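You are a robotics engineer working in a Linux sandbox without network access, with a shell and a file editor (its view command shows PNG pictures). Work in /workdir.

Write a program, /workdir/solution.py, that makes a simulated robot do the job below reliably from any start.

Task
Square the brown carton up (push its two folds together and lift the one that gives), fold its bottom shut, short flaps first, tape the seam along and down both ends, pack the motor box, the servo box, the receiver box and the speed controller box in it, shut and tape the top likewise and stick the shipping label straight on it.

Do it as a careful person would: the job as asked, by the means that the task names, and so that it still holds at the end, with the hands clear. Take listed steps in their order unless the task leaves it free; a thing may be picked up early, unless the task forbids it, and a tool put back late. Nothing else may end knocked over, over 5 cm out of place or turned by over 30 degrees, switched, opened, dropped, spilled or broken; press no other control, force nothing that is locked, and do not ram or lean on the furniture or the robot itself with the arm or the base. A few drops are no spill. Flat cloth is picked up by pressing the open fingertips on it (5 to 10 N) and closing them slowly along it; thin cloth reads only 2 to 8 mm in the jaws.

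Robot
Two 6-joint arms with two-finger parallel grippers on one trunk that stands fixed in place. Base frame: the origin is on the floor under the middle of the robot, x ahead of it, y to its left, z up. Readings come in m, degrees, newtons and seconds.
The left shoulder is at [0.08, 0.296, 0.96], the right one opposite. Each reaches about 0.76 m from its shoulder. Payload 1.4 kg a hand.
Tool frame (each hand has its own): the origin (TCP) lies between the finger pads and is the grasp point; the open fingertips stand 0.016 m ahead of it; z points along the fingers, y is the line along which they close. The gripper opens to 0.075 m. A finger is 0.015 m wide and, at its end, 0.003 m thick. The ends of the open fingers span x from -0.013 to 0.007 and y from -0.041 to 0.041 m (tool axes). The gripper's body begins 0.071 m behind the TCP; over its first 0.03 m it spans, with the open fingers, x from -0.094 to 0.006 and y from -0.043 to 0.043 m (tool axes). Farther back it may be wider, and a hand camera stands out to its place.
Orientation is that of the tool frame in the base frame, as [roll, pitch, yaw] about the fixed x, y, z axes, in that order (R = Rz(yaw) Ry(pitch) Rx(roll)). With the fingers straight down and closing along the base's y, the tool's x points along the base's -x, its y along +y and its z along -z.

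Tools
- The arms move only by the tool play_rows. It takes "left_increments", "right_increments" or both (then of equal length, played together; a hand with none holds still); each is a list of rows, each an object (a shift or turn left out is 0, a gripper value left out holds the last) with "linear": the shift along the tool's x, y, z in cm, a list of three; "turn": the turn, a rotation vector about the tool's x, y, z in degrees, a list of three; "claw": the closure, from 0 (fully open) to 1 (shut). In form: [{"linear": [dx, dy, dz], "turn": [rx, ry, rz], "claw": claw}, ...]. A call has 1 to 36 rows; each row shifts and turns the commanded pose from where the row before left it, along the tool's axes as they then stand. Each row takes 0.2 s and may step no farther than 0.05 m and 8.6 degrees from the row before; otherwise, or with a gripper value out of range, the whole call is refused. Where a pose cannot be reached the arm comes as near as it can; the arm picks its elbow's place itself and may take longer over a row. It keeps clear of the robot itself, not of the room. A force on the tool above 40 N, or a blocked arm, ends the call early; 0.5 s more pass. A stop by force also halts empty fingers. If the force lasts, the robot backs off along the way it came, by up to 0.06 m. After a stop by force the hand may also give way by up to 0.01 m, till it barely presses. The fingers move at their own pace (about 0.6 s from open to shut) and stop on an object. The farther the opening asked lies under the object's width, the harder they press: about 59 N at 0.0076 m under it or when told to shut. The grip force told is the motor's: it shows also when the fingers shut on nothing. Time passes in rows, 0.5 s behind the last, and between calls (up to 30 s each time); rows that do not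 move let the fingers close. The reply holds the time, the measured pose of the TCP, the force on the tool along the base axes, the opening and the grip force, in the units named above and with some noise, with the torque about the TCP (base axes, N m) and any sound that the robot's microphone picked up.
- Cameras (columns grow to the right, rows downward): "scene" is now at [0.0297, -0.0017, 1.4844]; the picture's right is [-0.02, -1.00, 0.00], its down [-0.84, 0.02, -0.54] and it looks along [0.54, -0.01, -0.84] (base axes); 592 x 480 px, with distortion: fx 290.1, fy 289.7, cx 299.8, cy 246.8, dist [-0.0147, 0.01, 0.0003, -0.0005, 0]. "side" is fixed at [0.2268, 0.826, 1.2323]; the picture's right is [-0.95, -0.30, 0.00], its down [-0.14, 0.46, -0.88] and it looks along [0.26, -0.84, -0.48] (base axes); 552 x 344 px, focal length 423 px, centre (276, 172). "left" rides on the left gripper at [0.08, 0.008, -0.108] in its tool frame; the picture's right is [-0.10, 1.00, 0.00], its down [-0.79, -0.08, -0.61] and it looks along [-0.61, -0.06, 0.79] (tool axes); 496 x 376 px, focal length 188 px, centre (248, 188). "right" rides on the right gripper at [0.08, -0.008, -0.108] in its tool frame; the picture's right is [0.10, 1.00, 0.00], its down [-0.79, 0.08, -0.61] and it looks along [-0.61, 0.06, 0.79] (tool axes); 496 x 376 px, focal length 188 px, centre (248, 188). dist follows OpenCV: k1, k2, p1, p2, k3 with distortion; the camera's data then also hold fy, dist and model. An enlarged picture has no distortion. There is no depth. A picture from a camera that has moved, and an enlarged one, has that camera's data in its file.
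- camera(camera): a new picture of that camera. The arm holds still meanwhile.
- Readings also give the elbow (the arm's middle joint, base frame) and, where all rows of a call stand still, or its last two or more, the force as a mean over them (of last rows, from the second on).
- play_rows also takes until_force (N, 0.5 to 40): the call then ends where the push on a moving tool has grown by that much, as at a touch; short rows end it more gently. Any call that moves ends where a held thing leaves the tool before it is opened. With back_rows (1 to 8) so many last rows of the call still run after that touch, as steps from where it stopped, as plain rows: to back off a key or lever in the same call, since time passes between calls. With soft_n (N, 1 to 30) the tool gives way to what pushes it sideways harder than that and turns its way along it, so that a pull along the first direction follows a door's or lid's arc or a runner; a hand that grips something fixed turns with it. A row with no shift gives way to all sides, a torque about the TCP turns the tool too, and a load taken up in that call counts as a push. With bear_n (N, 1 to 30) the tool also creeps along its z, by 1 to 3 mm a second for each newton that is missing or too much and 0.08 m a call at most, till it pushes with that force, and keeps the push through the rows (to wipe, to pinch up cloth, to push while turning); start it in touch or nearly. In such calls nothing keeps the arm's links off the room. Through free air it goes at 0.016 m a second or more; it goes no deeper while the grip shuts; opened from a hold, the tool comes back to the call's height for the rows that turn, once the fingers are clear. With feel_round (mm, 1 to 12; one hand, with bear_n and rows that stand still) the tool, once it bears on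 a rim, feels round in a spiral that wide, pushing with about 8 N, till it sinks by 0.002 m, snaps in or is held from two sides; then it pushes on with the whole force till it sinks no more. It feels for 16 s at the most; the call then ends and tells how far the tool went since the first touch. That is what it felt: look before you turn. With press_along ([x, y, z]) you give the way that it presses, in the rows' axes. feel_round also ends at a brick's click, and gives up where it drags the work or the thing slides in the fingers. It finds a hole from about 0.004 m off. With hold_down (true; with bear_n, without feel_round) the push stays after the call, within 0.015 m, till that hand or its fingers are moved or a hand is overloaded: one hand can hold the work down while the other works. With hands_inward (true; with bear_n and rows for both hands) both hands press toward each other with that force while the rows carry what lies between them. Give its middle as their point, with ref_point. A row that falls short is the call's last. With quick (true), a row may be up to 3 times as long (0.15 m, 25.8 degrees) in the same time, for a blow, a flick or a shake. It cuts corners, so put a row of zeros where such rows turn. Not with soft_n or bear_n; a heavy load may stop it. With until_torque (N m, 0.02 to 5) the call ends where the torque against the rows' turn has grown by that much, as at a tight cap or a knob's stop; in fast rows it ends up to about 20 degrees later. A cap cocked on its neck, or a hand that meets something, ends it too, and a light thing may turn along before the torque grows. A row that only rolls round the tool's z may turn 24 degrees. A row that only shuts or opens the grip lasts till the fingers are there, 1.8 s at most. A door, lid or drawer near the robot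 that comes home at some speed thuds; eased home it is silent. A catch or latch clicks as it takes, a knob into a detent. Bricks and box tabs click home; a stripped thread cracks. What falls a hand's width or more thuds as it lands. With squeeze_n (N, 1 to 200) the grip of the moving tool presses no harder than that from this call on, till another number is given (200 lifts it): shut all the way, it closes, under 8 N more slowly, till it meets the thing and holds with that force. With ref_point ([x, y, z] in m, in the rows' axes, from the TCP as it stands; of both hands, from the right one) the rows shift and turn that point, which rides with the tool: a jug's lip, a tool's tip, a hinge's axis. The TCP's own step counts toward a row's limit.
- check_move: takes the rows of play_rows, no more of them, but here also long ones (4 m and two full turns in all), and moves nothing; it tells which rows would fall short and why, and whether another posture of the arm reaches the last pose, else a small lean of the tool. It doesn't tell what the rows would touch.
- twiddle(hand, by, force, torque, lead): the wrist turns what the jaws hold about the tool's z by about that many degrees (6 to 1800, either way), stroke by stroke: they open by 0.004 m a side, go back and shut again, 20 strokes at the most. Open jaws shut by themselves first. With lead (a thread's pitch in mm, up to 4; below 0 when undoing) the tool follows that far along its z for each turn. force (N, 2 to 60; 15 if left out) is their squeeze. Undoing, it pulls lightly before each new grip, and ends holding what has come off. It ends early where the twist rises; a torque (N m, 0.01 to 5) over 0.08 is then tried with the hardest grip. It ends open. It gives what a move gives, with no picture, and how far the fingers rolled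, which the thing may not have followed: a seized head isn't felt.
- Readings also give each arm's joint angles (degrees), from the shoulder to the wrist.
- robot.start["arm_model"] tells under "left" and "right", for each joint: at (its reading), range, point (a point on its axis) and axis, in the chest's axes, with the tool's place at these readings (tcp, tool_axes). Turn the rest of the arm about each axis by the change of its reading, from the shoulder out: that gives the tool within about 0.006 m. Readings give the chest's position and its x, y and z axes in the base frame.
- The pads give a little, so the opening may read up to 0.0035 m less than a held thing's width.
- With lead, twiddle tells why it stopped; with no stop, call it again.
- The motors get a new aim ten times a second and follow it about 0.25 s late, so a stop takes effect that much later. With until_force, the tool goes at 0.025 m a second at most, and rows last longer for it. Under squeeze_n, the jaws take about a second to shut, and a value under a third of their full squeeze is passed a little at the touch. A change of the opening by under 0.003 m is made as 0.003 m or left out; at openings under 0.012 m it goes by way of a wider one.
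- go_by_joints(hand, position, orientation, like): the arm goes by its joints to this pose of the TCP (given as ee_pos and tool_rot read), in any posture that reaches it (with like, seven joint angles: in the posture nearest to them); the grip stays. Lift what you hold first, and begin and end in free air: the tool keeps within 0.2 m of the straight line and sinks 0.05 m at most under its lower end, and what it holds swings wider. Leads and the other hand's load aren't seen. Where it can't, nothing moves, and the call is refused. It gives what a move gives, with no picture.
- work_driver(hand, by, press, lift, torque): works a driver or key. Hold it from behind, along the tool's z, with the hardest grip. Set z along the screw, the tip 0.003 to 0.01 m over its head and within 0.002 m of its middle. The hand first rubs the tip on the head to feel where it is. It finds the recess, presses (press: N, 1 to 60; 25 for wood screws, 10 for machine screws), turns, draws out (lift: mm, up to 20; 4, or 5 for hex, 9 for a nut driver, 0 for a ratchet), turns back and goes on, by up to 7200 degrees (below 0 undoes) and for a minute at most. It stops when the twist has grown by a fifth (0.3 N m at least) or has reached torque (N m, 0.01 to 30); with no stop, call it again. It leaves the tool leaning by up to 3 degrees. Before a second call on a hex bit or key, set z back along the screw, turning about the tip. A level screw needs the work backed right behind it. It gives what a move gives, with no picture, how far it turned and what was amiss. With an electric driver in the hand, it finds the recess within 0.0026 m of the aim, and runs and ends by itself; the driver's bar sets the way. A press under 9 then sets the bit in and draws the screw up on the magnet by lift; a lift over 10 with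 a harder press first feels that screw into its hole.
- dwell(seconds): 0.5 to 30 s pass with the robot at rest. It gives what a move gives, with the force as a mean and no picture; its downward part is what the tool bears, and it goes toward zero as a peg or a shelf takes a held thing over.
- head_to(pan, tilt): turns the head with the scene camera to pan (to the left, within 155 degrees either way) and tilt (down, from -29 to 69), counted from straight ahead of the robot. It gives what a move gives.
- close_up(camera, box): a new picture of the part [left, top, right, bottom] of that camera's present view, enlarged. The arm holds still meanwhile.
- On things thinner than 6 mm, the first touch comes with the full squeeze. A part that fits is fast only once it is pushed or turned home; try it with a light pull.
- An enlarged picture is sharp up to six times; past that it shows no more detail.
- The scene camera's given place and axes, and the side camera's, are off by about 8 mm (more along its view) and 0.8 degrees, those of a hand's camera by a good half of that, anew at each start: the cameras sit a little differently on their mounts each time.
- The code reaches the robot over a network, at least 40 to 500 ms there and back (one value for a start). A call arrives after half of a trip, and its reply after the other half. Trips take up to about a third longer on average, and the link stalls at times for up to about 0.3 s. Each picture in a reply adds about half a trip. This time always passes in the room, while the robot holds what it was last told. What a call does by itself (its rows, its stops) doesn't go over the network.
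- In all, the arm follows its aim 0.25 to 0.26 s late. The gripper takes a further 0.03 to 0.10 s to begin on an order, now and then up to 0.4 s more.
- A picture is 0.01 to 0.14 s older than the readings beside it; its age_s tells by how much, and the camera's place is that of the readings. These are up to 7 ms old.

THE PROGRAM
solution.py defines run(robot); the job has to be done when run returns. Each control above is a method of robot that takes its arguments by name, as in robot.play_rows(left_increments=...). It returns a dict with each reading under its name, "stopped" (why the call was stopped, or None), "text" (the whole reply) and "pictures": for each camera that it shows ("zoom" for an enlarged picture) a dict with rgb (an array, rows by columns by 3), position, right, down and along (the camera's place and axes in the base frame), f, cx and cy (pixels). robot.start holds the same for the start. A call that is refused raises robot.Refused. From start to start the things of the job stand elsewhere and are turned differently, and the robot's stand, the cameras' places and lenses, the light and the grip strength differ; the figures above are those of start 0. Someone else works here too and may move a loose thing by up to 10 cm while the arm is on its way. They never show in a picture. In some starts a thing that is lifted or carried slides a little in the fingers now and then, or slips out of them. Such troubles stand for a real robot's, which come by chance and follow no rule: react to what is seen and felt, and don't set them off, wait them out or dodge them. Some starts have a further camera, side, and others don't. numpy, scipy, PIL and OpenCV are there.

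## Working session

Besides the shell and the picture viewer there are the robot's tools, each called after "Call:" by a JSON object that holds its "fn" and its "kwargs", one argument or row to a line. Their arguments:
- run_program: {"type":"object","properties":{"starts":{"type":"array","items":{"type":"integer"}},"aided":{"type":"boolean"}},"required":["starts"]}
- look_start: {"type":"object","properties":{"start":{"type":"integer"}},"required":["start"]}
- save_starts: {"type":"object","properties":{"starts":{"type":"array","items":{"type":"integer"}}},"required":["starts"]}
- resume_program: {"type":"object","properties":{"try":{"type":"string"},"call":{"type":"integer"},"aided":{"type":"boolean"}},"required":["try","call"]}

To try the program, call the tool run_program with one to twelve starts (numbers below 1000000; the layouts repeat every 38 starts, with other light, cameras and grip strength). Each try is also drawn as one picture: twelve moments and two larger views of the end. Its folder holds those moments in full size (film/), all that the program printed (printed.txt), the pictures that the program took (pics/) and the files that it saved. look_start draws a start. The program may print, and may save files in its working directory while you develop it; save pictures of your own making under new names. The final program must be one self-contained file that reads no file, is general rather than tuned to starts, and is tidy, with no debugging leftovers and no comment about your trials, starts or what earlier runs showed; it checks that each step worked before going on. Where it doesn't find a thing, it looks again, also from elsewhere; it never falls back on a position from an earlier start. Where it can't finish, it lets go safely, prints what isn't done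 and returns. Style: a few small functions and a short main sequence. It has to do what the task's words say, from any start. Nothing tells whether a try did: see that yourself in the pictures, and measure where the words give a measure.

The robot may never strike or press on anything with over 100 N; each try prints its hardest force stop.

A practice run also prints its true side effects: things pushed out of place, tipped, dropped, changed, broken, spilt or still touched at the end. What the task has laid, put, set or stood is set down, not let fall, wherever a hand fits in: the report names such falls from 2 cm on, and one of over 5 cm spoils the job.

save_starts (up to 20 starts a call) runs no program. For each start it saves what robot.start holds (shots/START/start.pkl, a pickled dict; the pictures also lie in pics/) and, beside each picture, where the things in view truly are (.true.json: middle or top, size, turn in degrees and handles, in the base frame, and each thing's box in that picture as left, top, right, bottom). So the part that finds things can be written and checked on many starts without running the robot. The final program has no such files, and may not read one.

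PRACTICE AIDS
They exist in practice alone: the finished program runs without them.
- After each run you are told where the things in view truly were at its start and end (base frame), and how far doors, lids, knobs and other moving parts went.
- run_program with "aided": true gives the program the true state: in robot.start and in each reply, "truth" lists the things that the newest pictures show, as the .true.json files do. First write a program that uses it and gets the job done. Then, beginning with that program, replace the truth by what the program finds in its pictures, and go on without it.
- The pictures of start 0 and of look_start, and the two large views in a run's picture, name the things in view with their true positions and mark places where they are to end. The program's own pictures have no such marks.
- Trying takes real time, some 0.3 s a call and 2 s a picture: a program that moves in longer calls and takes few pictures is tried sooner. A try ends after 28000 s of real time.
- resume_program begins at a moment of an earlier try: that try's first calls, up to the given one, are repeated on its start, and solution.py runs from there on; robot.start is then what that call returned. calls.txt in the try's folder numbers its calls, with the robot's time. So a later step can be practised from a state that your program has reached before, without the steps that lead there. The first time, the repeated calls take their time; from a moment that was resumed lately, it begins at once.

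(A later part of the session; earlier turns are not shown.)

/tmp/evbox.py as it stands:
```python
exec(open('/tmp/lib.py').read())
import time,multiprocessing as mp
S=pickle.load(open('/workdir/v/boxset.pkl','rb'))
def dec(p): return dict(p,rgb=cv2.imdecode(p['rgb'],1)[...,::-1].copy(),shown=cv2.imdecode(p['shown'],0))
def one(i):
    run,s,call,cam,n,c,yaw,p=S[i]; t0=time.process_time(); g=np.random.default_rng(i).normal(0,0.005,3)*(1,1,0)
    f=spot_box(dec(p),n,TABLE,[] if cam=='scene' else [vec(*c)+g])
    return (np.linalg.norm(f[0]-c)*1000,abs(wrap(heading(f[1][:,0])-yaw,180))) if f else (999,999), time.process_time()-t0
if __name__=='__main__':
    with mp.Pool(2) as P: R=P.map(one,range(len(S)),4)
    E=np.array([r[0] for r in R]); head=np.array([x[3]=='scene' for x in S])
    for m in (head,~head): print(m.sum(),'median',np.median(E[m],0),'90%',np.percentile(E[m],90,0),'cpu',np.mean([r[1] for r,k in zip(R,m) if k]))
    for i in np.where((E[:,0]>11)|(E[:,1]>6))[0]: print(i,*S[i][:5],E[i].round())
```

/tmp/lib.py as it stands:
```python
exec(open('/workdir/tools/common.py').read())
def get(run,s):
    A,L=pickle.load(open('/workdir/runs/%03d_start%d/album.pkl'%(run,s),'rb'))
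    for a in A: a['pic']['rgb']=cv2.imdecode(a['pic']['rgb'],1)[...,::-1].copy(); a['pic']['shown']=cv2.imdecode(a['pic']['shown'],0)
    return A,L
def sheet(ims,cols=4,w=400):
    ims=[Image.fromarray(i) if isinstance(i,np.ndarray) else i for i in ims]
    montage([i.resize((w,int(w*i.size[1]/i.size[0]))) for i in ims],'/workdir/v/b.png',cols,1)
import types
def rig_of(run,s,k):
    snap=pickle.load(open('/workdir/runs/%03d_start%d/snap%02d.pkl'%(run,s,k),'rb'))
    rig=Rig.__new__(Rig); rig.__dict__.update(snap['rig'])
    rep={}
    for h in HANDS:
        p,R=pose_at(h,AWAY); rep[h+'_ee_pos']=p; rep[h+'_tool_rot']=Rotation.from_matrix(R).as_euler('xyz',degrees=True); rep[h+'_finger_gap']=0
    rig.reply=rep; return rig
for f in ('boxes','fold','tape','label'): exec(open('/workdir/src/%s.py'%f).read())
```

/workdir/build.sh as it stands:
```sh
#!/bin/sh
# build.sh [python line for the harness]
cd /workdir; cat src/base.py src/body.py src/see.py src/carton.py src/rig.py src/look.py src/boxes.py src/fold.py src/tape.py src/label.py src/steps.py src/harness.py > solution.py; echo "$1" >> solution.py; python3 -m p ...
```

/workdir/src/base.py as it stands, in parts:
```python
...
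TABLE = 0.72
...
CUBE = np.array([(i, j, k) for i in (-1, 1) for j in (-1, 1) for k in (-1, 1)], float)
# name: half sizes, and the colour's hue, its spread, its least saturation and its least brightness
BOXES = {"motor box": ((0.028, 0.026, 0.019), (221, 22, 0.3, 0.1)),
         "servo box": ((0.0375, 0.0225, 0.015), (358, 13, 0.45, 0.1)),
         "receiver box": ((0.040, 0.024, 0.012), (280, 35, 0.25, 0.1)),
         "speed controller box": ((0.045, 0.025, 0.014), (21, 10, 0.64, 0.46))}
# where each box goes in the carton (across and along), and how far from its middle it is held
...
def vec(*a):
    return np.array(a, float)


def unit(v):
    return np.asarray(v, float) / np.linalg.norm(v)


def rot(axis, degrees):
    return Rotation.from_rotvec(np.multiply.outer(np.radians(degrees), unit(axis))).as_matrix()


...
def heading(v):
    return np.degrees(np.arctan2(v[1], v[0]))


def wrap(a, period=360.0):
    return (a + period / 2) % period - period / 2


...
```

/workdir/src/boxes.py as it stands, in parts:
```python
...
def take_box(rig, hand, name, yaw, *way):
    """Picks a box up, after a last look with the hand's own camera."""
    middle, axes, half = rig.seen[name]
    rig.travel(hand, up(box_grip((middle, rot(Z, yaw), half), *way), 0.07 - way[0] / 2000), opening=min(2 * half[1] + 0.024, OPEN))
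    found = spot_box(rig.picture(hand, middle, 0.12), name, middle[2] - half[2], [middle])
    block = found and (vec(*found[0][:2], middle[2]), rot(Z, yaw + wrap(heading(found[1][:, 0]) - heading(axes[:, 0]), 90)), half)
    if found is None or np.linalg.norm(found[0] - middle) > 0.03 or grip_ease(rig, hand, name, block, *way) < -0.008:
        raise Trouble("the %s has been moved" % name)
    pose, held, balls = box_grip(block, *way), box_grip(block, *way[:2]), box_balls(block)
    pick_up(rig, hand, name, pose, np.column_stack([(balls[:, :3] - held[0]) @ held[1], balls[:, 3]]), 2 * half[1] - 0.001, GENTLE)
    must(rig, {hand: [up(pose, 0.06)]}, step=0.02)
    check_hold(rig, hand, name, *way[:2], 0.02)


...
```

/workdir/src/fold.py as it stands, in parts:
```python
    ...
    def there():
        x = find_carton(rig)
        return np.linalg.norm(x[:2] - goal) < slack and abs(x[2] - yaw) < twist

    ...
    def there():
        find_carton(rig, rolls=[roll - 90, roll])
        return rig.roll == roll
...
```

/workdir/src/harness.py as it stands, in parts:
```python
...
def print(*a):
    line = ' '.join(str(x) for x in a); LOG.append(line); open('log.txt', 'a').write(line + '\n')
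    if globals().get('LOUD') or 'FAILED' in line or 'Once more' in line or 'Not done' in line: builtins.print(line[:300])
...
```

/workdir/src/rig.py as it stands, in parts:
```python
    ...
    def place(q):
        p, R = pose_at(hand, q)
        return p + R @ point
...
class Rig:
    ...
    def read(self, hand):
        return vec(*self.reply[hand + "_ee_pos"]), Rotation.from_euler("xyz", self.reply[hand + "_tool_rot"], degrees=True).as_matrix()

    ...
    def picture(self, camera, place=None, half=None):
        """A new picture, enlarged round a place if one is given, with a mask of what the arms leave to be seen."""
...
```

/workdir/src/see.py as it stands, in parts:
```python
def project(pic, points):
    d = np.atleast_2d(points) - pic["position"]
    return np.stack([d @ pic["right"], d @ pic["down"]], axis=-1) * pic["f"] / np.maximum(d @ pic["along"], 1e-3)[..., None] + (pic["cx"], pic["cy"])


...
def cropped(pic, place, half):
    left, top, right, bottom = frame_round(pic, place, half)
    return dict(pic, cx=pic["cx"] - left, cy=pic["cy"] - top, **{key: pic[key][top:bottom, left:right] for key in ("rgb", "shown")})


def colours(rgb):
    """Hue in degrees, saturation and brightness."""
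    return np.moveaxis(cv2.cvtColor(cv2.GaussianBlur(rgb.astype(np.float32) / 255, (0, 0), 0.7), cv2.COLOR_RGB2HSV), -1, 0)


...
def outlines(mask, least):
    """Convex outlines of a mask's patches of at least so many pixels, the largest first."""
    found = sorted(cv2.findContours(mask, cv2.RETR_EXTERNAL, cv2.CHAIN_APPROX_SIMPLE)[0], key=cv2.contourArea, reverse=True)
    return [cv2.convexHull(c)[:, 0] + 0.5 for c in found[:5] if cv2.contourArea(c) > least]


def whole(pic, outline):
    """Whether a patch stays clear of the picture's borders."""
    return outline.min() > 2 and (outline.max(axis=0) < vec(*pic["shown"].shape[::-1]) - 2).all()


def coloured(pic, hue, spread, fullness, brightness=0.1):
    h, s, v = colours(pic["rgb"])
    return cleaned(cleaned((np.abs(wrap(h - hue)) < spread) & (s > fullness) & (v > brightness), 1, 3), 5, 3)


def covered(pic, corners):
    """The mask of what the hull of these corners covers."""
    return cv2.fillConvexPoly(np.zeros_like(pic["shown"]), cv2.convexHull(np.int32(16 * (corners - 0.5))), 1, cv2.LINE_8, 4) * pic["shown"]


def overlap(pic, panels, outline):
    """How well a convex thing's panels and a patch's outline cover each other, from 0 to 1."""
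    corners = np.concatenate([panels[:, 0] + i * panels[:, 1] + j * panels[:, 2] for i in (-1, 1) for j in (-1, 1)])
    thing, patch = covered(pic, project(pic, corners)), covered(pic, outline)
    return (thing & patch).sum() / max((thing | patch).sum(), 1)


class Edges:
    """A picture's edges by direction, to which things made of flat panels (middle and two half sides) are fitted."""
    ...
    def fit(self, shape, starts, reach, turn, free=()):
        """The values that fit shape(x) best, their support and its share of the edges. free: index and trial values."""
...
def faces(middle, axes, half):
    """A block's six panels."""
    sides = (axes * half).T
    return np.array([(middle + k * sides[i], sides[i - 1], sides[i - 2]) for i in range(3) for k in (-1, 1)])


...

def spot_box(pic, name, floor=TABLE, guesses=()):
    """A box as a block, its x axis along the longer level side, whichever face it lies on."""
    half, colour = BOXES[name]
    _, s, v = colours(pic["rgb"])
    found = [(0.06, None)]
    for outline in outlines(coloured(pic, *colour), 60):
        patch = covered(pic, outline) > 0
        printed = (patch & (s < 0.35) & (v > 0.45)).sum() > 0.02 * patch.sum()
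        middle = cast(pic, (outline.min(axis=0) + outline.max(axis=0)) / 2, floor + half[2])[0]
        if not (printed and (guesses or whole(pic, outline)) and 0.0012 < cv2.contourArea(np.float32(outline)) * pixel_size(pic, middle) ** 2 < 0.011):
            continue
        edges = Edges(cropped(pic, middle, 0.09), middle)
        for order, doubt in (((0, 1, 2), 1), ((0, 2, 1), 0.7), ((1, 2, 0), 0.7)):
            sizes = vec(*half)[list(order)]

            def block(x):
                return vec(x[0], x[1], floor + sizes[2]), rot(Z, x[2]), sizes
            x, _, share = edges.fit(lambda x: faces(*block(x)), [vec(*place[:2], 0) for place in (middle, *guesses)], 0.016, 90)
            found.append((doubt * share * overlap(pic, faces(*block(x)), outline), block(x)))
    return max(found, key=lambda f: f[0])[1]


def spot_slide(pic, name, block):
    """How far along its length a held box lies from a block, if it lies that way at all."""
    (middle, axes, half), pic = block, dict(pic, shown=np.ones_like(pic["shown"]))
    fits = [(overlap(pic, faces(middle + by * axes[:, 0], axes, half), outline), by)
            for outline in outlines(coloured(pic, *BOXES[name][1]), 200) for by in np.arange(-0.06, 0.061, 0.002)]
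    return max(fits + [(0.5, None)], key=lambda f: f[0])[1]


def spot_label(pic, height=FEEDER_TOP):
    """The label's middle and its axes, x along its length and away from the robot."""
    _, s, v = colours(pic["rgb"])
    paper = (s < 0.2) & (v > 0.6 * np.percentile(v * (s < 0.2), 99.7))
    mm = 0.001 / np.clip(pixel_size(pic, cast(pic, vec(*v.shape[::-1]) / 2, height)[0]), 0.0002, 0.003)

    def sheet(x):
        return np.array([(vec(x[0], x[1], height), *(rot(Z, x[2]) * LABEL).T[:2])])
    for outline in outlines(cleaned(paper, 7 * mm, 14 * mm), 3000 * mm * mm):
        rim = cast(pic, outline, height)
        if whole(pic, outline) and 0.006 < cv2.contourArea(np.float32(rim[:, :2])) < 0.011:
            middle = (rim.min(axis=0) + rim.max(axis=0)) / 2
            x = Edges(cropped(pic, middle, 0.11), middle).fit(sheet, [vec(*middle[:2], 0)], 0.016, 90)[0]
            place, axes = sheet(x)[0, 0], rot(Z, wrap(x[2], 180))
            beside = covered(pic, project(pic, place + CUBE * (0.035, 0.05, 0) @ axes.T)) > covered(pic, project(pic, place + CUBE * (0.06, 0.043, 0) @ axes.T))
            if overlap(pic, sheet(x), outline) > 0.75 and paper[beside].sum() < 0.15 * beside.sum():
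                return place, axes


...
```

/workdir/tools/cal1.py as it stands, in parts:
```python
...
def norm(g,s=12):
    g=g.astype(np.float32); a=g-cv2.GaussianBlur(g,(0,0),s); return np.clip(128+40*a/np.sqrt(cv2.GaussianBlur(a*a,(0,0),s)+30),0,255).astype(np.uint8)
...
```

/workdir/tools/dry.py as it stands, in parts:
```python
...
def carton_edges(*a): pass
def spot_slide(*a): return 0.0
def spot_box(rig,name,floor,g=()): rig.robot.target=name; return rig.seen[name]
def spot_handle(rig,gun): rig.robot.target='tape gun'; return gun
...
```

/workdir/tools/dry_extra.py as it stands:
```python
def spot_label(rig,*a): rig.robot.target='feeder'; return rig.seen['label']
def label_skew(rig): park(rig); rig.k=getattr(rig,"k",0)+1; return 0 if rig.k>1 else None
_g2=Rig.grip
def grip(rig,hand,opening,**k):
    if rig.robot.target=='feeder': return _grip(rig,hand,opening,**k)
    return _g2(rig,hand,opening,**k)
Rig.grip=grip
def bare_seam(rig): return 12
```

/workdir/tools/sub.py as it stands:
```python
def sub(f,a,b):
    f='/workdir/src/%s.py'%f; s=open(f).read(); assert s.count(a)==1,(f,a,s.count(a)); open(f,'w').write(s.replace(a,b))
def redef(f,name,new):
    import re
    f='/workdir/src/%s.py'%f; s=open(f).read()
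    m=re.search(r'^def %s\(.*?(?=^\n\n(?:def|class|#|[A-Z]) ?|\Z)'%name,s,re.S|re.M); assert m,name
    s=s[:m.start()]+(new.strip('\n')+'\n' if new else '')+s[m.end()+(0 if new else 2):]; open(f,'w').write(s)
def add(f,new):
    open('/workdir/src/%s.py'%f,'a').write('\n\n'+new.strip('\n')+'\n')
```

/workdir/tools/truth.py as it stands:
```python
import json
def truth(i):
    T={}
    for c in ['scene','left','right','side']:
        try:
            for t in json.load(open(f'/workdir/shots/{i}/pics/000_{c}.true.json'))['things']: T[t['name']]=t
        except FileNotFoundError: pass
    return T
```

View /workdir/v/b.png

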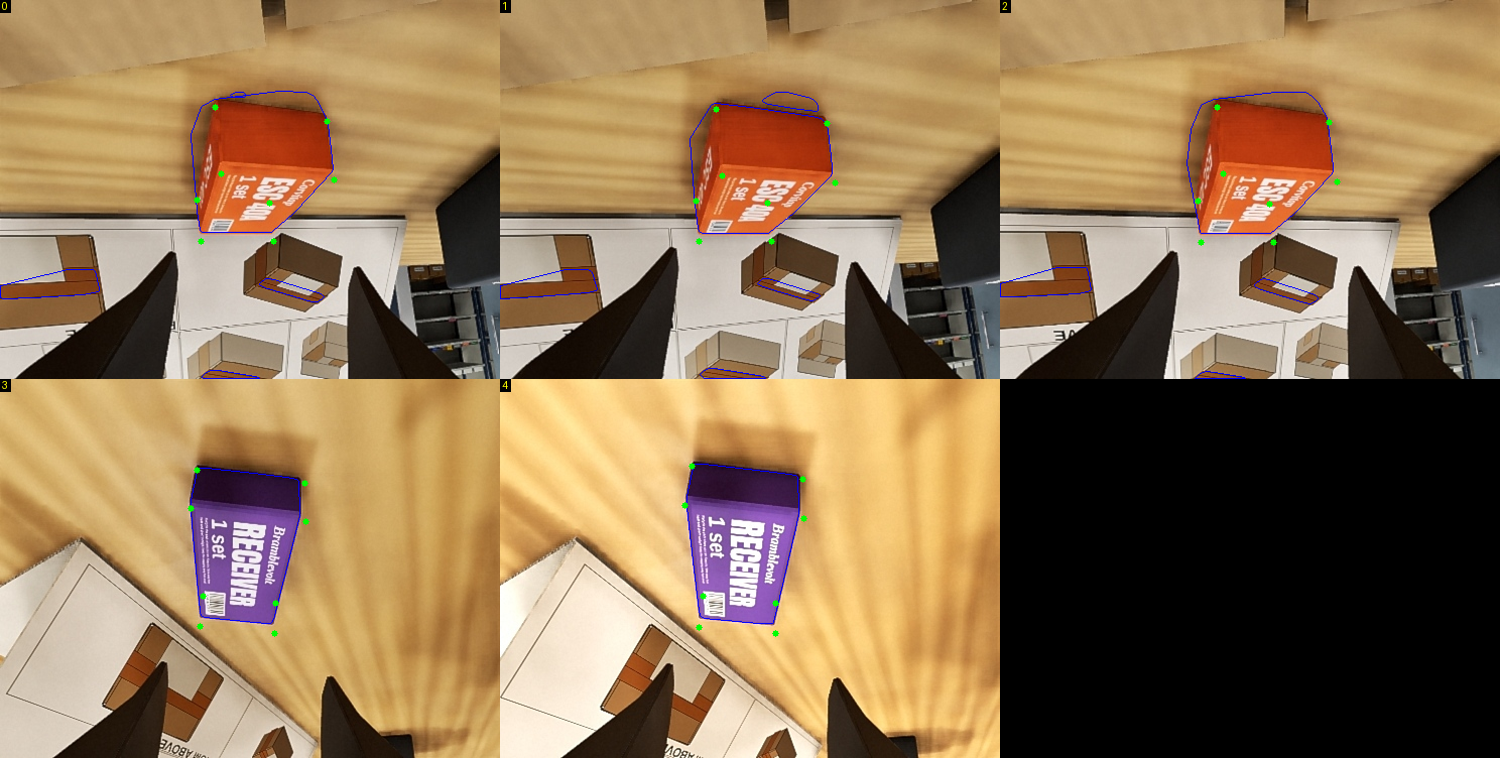

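```bash
cd /workdir; python3 - <<'EOF'
exec(open('/workdir/tools/sub.py').read())
sub('see','def spot_box(pic, name, floor=TABLE, guesses=()):','def spot_box(pic, name):')
sub('see','/ 2, floor + half[2])[0]\n        if not (printed and (guesses or whole(pic, outline)) and','/ 2, TABLE + half[2])[0]\n        if not (printed and whole(pic, outline) and')
sub('see','floor + sizes[2])','TABLE + sizes[2])')
sub('see','[vec(*place[:2], 0) for place in (middle, *guesses)]','[vec(*middle[:2], 0)]')
sub('see','def spot_slide(','''def refit_box(pic, name, block):
    """A box's block, set right by a close picture along its length, if the box still lies about there."""
    middle, axes, half = block

    def moved(x):
        return vec(*x[:2], middle[2]), rot(Z, x[2]), half
    x = Edges(cropped(pic, middle, 0.09), middle).fit(lambda x: faces(*moved(x)), [vec(*middle[:2], heading(axes[:, 0]))], 0.016, 10)[0]
    if any(overlap(pic, faces(*moved(x)), outline) > 0.62 for outline in outlines(coloured(pic, *BOXES[name][1]), 60)):
        # a slanting view tells little of the distance
        x[:2] -= axes[:2, 0] * ((x[:2] - middle[:2]) @ axes[:2, 0]) * np.linalg.norm(unit(middle - pic["position"])[:2])
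        return moved(x)


def spot_slide(''')
EOF
cat > /tmp/t.py <<'EOF'
exec(open('/tmp/evbox.py').read().split("if __name__")[0])
def one(i):
    run,s,call,cam,n,c,yaw,p=S[i]; rng=np.random.default_rng(i); pic=dec(p); out=[]
    half=vec(*BOXES[n][0]); A=rot(Z,yaw)
    if n=='motor box' and abs(A[:,0]@pic['right'])>0.7: A=A@rot(Z,90); half=half[[1,0,2]]
    for d in (0.004,0.03,0.05):
        g=d*rot(Z,rng.uniform(0,360))@X
        f=refit_box(pic,n,(vec(*c)+g,A@rot(Z,rng.normal(0,1.5)),half))
        out+=list(np.r_[((f[0]-c)@A)[:2]*1000,wrap(heading(f[1][:,0])-heading(A[:,0]),180)]) if f else [np.nan]*3
    return out
I=[i for i in range(len(S)) if S[i][3]!='scene']
with mp.Pool(2) as P: R=np.abs(np.array(P.map(one,I,4)))
for k in (0,3,6):
    r=R[:,k:k+3]; print('none',np.isnan(r[:,0]).sum(),'of',len(r),'median',np.nanmedian(r,0),'95%',np.nanpercentile(r,95,0),'max',np.nanmax(r,0))
for i,r in zip(I,R):
    if not (r[:3]<(9,7,5)).all(): print(i,*S[i][:5],r[:3].round())
EOF
python3 /tmp/t.py
```

```text
none 1 of 186 median [1.7738 1.0976 0.4915] 95% [4.2397 4.0708 1.974 ] max [6.1822 7.5368 3.7999]
none 61 of 186 median [11.2674  0.997   0.6827] 95% [22.5113  3.9416  4.2503] max [27.6589 10.6623 15.3437]
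none 185 of 186 median [37.161   1.7206  0.5109] 95% [37.161   1.7206  0.5109] max [37.161   1.7206  0.5109]
272 110 2 176 right speed controller box [nan nan nan]
404 120 9 243 right speed controller box [2. 8. 1.]
```

```bash
cd /workdir; cat > /tmp/t2.py <<'EOF'
exec(open('/tmp/evbox.py').read().split("if __name__")[0])
ims=[]
for i in (272,):
    run,s,call,cam,n,c,yaw,p=S[i]; pic=dec(p); half,colour=BOXES[n]; _,sa,v=colours(pic['rgb'])
    m=coloured(pic,*colour); im=pic['rgb'].copy()
    for o in outlines(m,60):
        blk=(vec(*c),rot(Z,yaw),vec(*half))
        print(i,overlap(pic,faces(*blk),o))
        cv2.polylines(im,[np.int32(o)],True,(0,0,255),1)
    for u,w in project(pic,vec(*c)+(CUBE*half)@rot(Z,yaw).T): cv2.circle(im,(int(u),int(w)),3,(0,255,0),-1)
    ims+=[im,np.dstack([m*255]*3)]
sheet(ims,2,400)
EOF
python3 /tmp/t2.py
```

```text
272 0.43671456598971314
```

View /workdir/v/b.png

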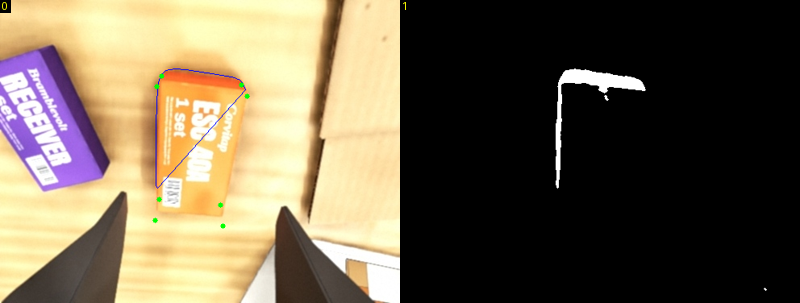

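```bash
cd /workdir; cat > /tmp/t2.py <<'EOF'
exec(open('/tmp/evbox.py').read().split("if __name__")[0])
rows=[]
for i,(run,s,call,cam,n,c,yaw,p) in enumerate(S):
    if n!='speed controller box': continue
    pic=dec(p); half=vec(*BOXES[n][0]); h,sa,v=colours(pic['rgb']); A=rot(Z,yaw); c=vec(*c)
    top=covered(pic,project(pic,c+(CUBE*(half-0.004)*(1,1,0)+half[2]*Z)@A.T))>0
    ring=covered(pic,project(pic,c+(CUBE*(half+(0.03,0.03,0)))@A.T))>covered(pic,project(pic,c+(CUBE*(half+(0.008,0.008,0.004)))@A.T))
    ring&=(np.abs(h-38)<15)&(sa>0.15)
    k=top&(sa>np.percentile(sa[top],55))
    if ring.sum()>50: rows.append((np.median(h[k]),np.median(sa[k]),np.median(v[k]),np.percentile(h[ring],5),np.percentile(sa[ring],95),np.median(v[ring]),s,cam=='scene'))
R=np.array(rows); R=R[np.argsort(-R[:,0])]; print(len(R)); print(R[:14].round(2)); print(R[-5:].round(2)); R=R[np.argsort(-R[:,4])]; print(R[:8].round(2))
EOF
python3 /tmp/t2.py
```

```text
90
[[37.94  0.6   1.   35.33  0.51  1.    2.    0.  ]
 [36.17  0.64  1.   33.13  0.6   0.97 14.    1.  ]
 [34.08  0.66  1.   35.17  0.55  0.9   6.    1.  ]
 [33.65  0.72  1.   32.37  0.61  0.93 14.    1.  ]
 [31.83  0.75  1.   35.55  0.59  0.89  6.    1.  ]
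 [31.36  0.75  0.91 34.7   0.57  0.83 14.    0.  ]
 [31.03  0.76  0.99 32.76  0.6   0.88 32.    1.  ]
 [30.53  0.75  1.   32.3   0.6   0.93  0.    1.  ]
 [30.52  0.75  1.   32.29  0.6   0.93  0.    1.  ]
 [30.47  0.75  1.   32.29  0.6   0.93  0.    1.  ]
 [30.37  0.75  1.   29.36  0.57  0.87  2.    0.  ]
 [30.35  0.74  0.99 33.66  0.56  0.88  6.    1.  ]
 [30.15  0.78  0.91 33.56  0.6   0.81 14.    0.  ]
 [30.13  0.75  1.   33.65  0.56  0.87  6.    1.  ]]
[[20.59  0.87  0.89 30.87  0.62  0.75  9.    0.  ]
 [20.42  0.78  0.84 32.05  0.59  0.73  9.    0.  ]
 [20.37  0.78  0.86 33.14  0.56  0.73  9.    0.  ]
 [20.35  0.78  0.88 31.73  0.58  0.76  9.    0.  ]
 [18.42  0.85  0.99 31.64  0.59  0.89 12.    0.  ]]
[[22.64  0.85  0.92 25.14  0.7   0.77  3.    0.  ]
 [21.74  0.86  0.92 25.6   0.69  0.74  3.    0.  ]
 [27.2   0.82  0.97 26.61  0.67  0.83  0.    0.  ]
 [23.02  0.82  0.87 25.8   0.67  0.71  7.    0.  ]
 [21.78  0.87  0.88 29.04  0.67  0.71 12.    1.  ]
 [24.29  0.82  0.99 27.72  0.66  0.82  5.    0.  ]
 [25.06  0.81  0.92 26.3   0.65  0.77  7.    1.  ]
 [25.77  0.79  0.9  27.77  0.65  0.73  4.    0.  ]]
```

```bash
cd /workdir; python3 - <<'EOF'
exec(open('/workdir/tools/sub.py').read())
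sub('base','''# name: half sizes, and the colour's hue, its spread, its least saturation and its least brightness
BOXES = {"motor box": ((0.028, 0.026, 0.019), (221, 22, 0.3, 0.1)),
         "servo box": ((0.0375, 0.0225, 0.015), (358, 13, 0.45, 0.1)),
         "receiver box": ((0.040, 0.024, 0.012), (280, 35, 0.25, 0.1)),
         "speed controller box": ((0.045, 0.025, 0.014), (21, 10, 0.64, 0.46))}''','''# name: half sizes, and colours as hue, its spread, least saturation and least brightness (orange turns yellow in glare)
BOXES = {"motor box": ((0.028, 0.026, 0.019), (221, 22, 0.3, 0.1)),
         "servo box": ((0.0375, 0.0225, 0.015), (358, 13, 0.45, 0.1)),
         "receiver box": ((0.040, 0.024, 0.012), (280, 35, 0.25, 0.1)),
         "speed controller box": ((0.045, 0.025, 0.014), (21, 10, 0.64, 0.46), (30, 9, 0.62, 0.97), (36, 9, 0.54, 0.99))}''')
sub('see','''def covered(''','''def box_outlines(pic, name, least):
    masks = itertools.accumulate([coloured(pic, *colour) for colour in BOXES[name][1:]], np.maximum)
    return list({outline.tobytes(): outline for mask in masks for outline in outlines(mask, least)}.values())


def covered(''')
sub('see','''    half, colour = BOXES[name]
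    _, s, v = colours(pic["rgb"])
    found = [(0.06, None)]
    for outline in outlines(coloured(pic, *colour), 60):''','''    half, (_, s, v) = BOXES[name][0], colours(pic["rgb"])
    found = [(0.06, None)]
    for outline in box_outlines(pic, name, 60):''')
sub('see','''outlines(coloured(pic, *BOXES[name][1]), 200)''','''box_outlines(pic, name, 200)''')
redef('see','refit_box','''
def refit_box(pic, name, block):
    """A box's block, set right by a close picture along its length, if the box still lies about there."""
    middle, axes, half = block

    def moved(x):
        return vec(*x[:2], middle[2]), rot(Z, x[2]), half
    x = Edges(cropped(pic, middle, 0.09), middle).fit(lambda x: faces(*moved(x)), [vec(*middle[:2], heading(axes[:, 0]))], 0.016, 10)[0]
    along = (x[:2] - middle[:2]) @ axes[:2, 0]
    if abs(along) < 0.025 and any(overlap(pic, faces(*moved(x)), outline) > 0.6 for outline in box_outlines(pic, name, 60)):
        # a slanting view tells little of the distance
        x[:2] -= along * axes[:2, 0] * np.linalg.norm(unit(middle - pic["position"])[:2])
        return moved(x)
''')
sub('boxes','''    found = spot_box(rig.picture(hand, middle, 0.12), name, middle[2] - half[2], [middle])
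    block = found and (vec(*found[0][:2], middle[2]), rot(Z, yaw + wrap(heading(found[1][:, 0]) - heading(axes[:, 0]), 90)), half)
    if found is None or np.linalg.norm(found[0] - middle) > 0.03 or''','''    found = refit_box(rig.picture(hand, middle, 0.12), name, rig.seen[name])
    block = found and (found[0], rot(Z, yaw) @ axes.T @ found[1], half)
    if found is None or''')
EOF
sed -i 's/^def spot_box(rig,name,floor,g=()):/def refit_box(rig,name,b):/' tools/dry.py
cat > /tmp/t.py <<'EOF'
exec(open('/tmp/evbox.py').read().split("if __name__")[0])
def gain(pic,g):
    return dict(pic,rgb=np.uint8(np.clip(pic['rgb']*g,0,255)))
def one(i):
    run,s,call,cam,n,c,yaw,p=S[i]; rng=np.random.default_rng(i); out=[]
    half=vec(*BOXES[n][0]); A=rot(Z,yaw)
    for g in (1,1.12):
        pic=gain(dec(p),g)
        f=spot_box(pic,n) if cam=='scene' else refit_box(pic,n,(vec(*c)+0.004*rot(Z,rng.uniform(0,360))@X,A@rot(Z,rng.normal(0,1.5)),half))
        out+=list(np.r_[((f[0]-c)@A)[:2]*1000,wrap(heading(f[1][:,0])-heading(A[:,0]),90 if n[0]=='m' else 180)]) if f else [np.nan]*3
    return out
I=[i for i in range(len(S)) if S[i][3]!='scene' or S[i][4][:2]=='sp']
with mp.Pool(2) as P: R=np.abs(np.array(P.map(one,I,4)))
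for k in (0,3):
    r=R[:,k:k+3]; print('none',np.isnan(r[:,0]).sum(),'of',len(r),'median',np.nanmedian(r,0),'95%',np.nanpercentile(r,95,0),'max',np.nanmax(r,0))
for i,r in zip(I,R):
    if not (r<(9,8,5)*2).all(): print(i,*S[i][:5],r.round())
EOF
python3 /tmp/t.py
```

```text
none 0 of 235 median [1.5936 1.3598 0.4239] 95% [4.2744 4.6528 1.726 ] max [6.7035 7.5368 3.7999]
none 1 of 235 median [1.5316 1.2783 0.4646] 95% [4.838  4.5055 1.6961] max [6.9677 7.151  3.7319]
272 110 2 176 right speed controller box [ 3.  0.  2. nan nan nan]
```

```bash
cd /workdir; ./build.sh "ROLLS=1"; time python3 tools/dry.py 2>&1 | cut -c1-220
```

```text
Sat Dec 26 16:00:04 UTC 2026
1 calls 368 cpu 12 4 tape_seam:arms -1(start_strip/roll_tape) tape_seam:arms -3(start_strip/roll_tape)
0 calls 381 cpu 17 5 lay_strai:fixed -2(lay_straight/drag_flat) tape_seam:arms -1(start_strip/roll_tape) tape_seam:arms -3(start_strip/roll_tape)
2 calls 364 cpu 13 4 tape_seam:arms 0(start_strip/roll_tape) tape_seam:arms -2(start_strip/roll_tape)
3 calls 348 cpu 11 3 tape_seam:arms -1(start_strip/roll_tape) tape_seam:arms -3(start_strip/roll_tape)
4 calls 354 cpu 13 3 tape_seam:arms -1(start_strip/roll_tape) tape_seam:arms -3(start_strip/roll_tape)
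5 calls 378 cpu 16 5 tape_seam:arms -1(start_strip/roll_tape) tape_seam:arms -3(start_strip/roll_tape)
6 calls 325 cpu 10 1 square_up:feeder 1(square_up/push_folds) tape_seam:arms -1(start_strip/roll_tape) tape_seam:arms -3(start_strip/roll_tape)
7 calls 351 cpu 11 3 tape_seam:arms -1(start_strip/roll_tape) tape_seam:arms -3(start_strip/roll_tape)
8 calls 354 cpu 11 3 tape_seam:arms -1(start_strip/roll_tape) pack:motor  0(take_box/pick_up) tape_seam:arms -3(start_strip/roll_tape)
9 calls 353 cpu 12 3 tape_seam:arms -1(start_strip/roll_tape) tape_seam:arms -3(start_strip/roll_tape)
10 calls 352 cpu 11 3 tape_seam:arms -1(start_strip/roll_tape) tape_seam:arms -3(start_strip/roll_tape)
11 calls 356 cpu 12 3 tape_seam:arms -1(start_strip/roll_tape) pack:motor  0(take_box/pick_up) tape_seam:arms -3(start_strip/roll_tape)
12 calls 381 cpu 19 5 tape_seam:arms -1(start_strip/roll_tape) tape_seam:arms -3(start_strip/roll_tape)
13 calls 341 cpu 11 2 tape_seam:arms -1(start_strip/roll_tape) tape_seam:arms -3(start_strip/roll_tape)
15 calls 335 cpu 9 2 tape_seam:arms -1(start_strip/roll_tape) tape_seam:arms -3(start_strip/roll_tape)
14 calls 364 cpu 19 4 tape_seam:arms -1(start_strip/roll_tape) pack:bench 1(take_box/pick_up) tape_seam:arms -3(start_strip/roll_tape)
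17 calls 353 cpu 11 3 tape_seam:arms 0(start_strip/roll_tape) tape_seam:arms -2(start_strip/roll_tape)
16 calls 389 cpu 21 6 tape_seam:arms -1(start_strip/roll_tape) tape_seam:arms -3(start_strip/roll_tape)
19 calls 339 cpu 10 2 tape_seam:arms -1(start_strip/roll_tape) tape_seam:arms -3(start_strip/roll_tape)
18 calls 364 cpu 13 4 tape_seam:arms -1(start_strip/roll_tape) tape_seam:arms -3(start_strip/roll_tape)
20 calls 351 cpu 10 3 tape_seam:arms -1(start_strip/roll_tape) tape_seam:arms -3(start_strip/roll_tape)
21 calls 401 cpu 14 7 tape_seam:arms -1(start_strip/roll_tape) tape_seam:arms -3(start_strip/roll_tape)
22 calls 341 cpu 10 2 tape_seam:arms -1(start_strip/roll_tape) pack:motor  0(take_box/pick_up) tape_seam:arms -3(start_strip/roll_tape)
23 calls 390 cpu 20 6 tape_seam:arms -1(start_strip/roll_tape) tape_seam:arms -3(start_strip/roll_tape)
24 calls 380 cpu 16 5 tape_seam:arms -1(start_strip/roll_tape) tape_seam:arms -3(start_strip/roll_tape)
26 calls 342 cpu 10 2 tape_seam:arms -1(start_strip/roll_tape) pack:servo  0(take_box/pick_up) tape_seam:arms -3(start_strip/roll_tape)
25 calls 399 cpu 14 7 tape_seam:arms -1(start_strip/roll_tape) tape_seam:arms -3(start_strip/roll_tape)
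27 calls 353 cpu 11 3 tape_seam:arms -1(start_strip/roll_tape) tape_seam:arms -3(start_strip/roll_tape)
28 calls 352 cpu 11 3 tape_seam:arms -1(start_strip/roll_tape) tape_seam:arms -3(start_strip/roll_tape)
29 calls 402 cpu 13 7 tape_seam:arms -1(start_strip/roll_tape) tape_seam:arms -3(start_strip/roll_tape)
30 calls 364 cpu 14 4 tape_seam:arms -1(start_strip/roll_tape) tape_seam:arms -3(start_strip/roll_tape)
31 calls 353 cpu 10 3 lay_strai:fixed -8(lay_straight/drag_flat) tape_seam:arms -1(start_strip/roll_tape) tape_seam:arms -3(start_strip/roll_tape)
32 calls 367 cpu 11 4 tape_seam:arms -1(start_strip/roll_tape) tape_seam:arms -3(start_strip/roll_tape)
33 calls 367 cpu 11 4 tape_seam:arms -1(start_strip/roll_tape) tape_seam:arms -3(start_strip/roll_tape)
34 calls 354 cpu 15 3 tape_seam:arms -1(start_strip/roll_tape) tape_seam:arms -3(start_strip/roll_tape)
35 calls 364 cpu 12 4 tape_seam:arms -1(start_strip/roll_tape) tape_seam:arms -3(start_strip/roll_tape)
36 calls 342 cpu 11 2 tape_seam:arms -1(start_strip/roll_tape) tape_seam:arms -3(start_strip/roll_tape)
37 calls 352 cpu 11 3 tape_seam:arms -1(start_strip/roll_tape) tape_seam:arms -3(start_strip/roll_tape)
real	4m17.236s
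user	8m22.856s
sys	0m0.486s
```

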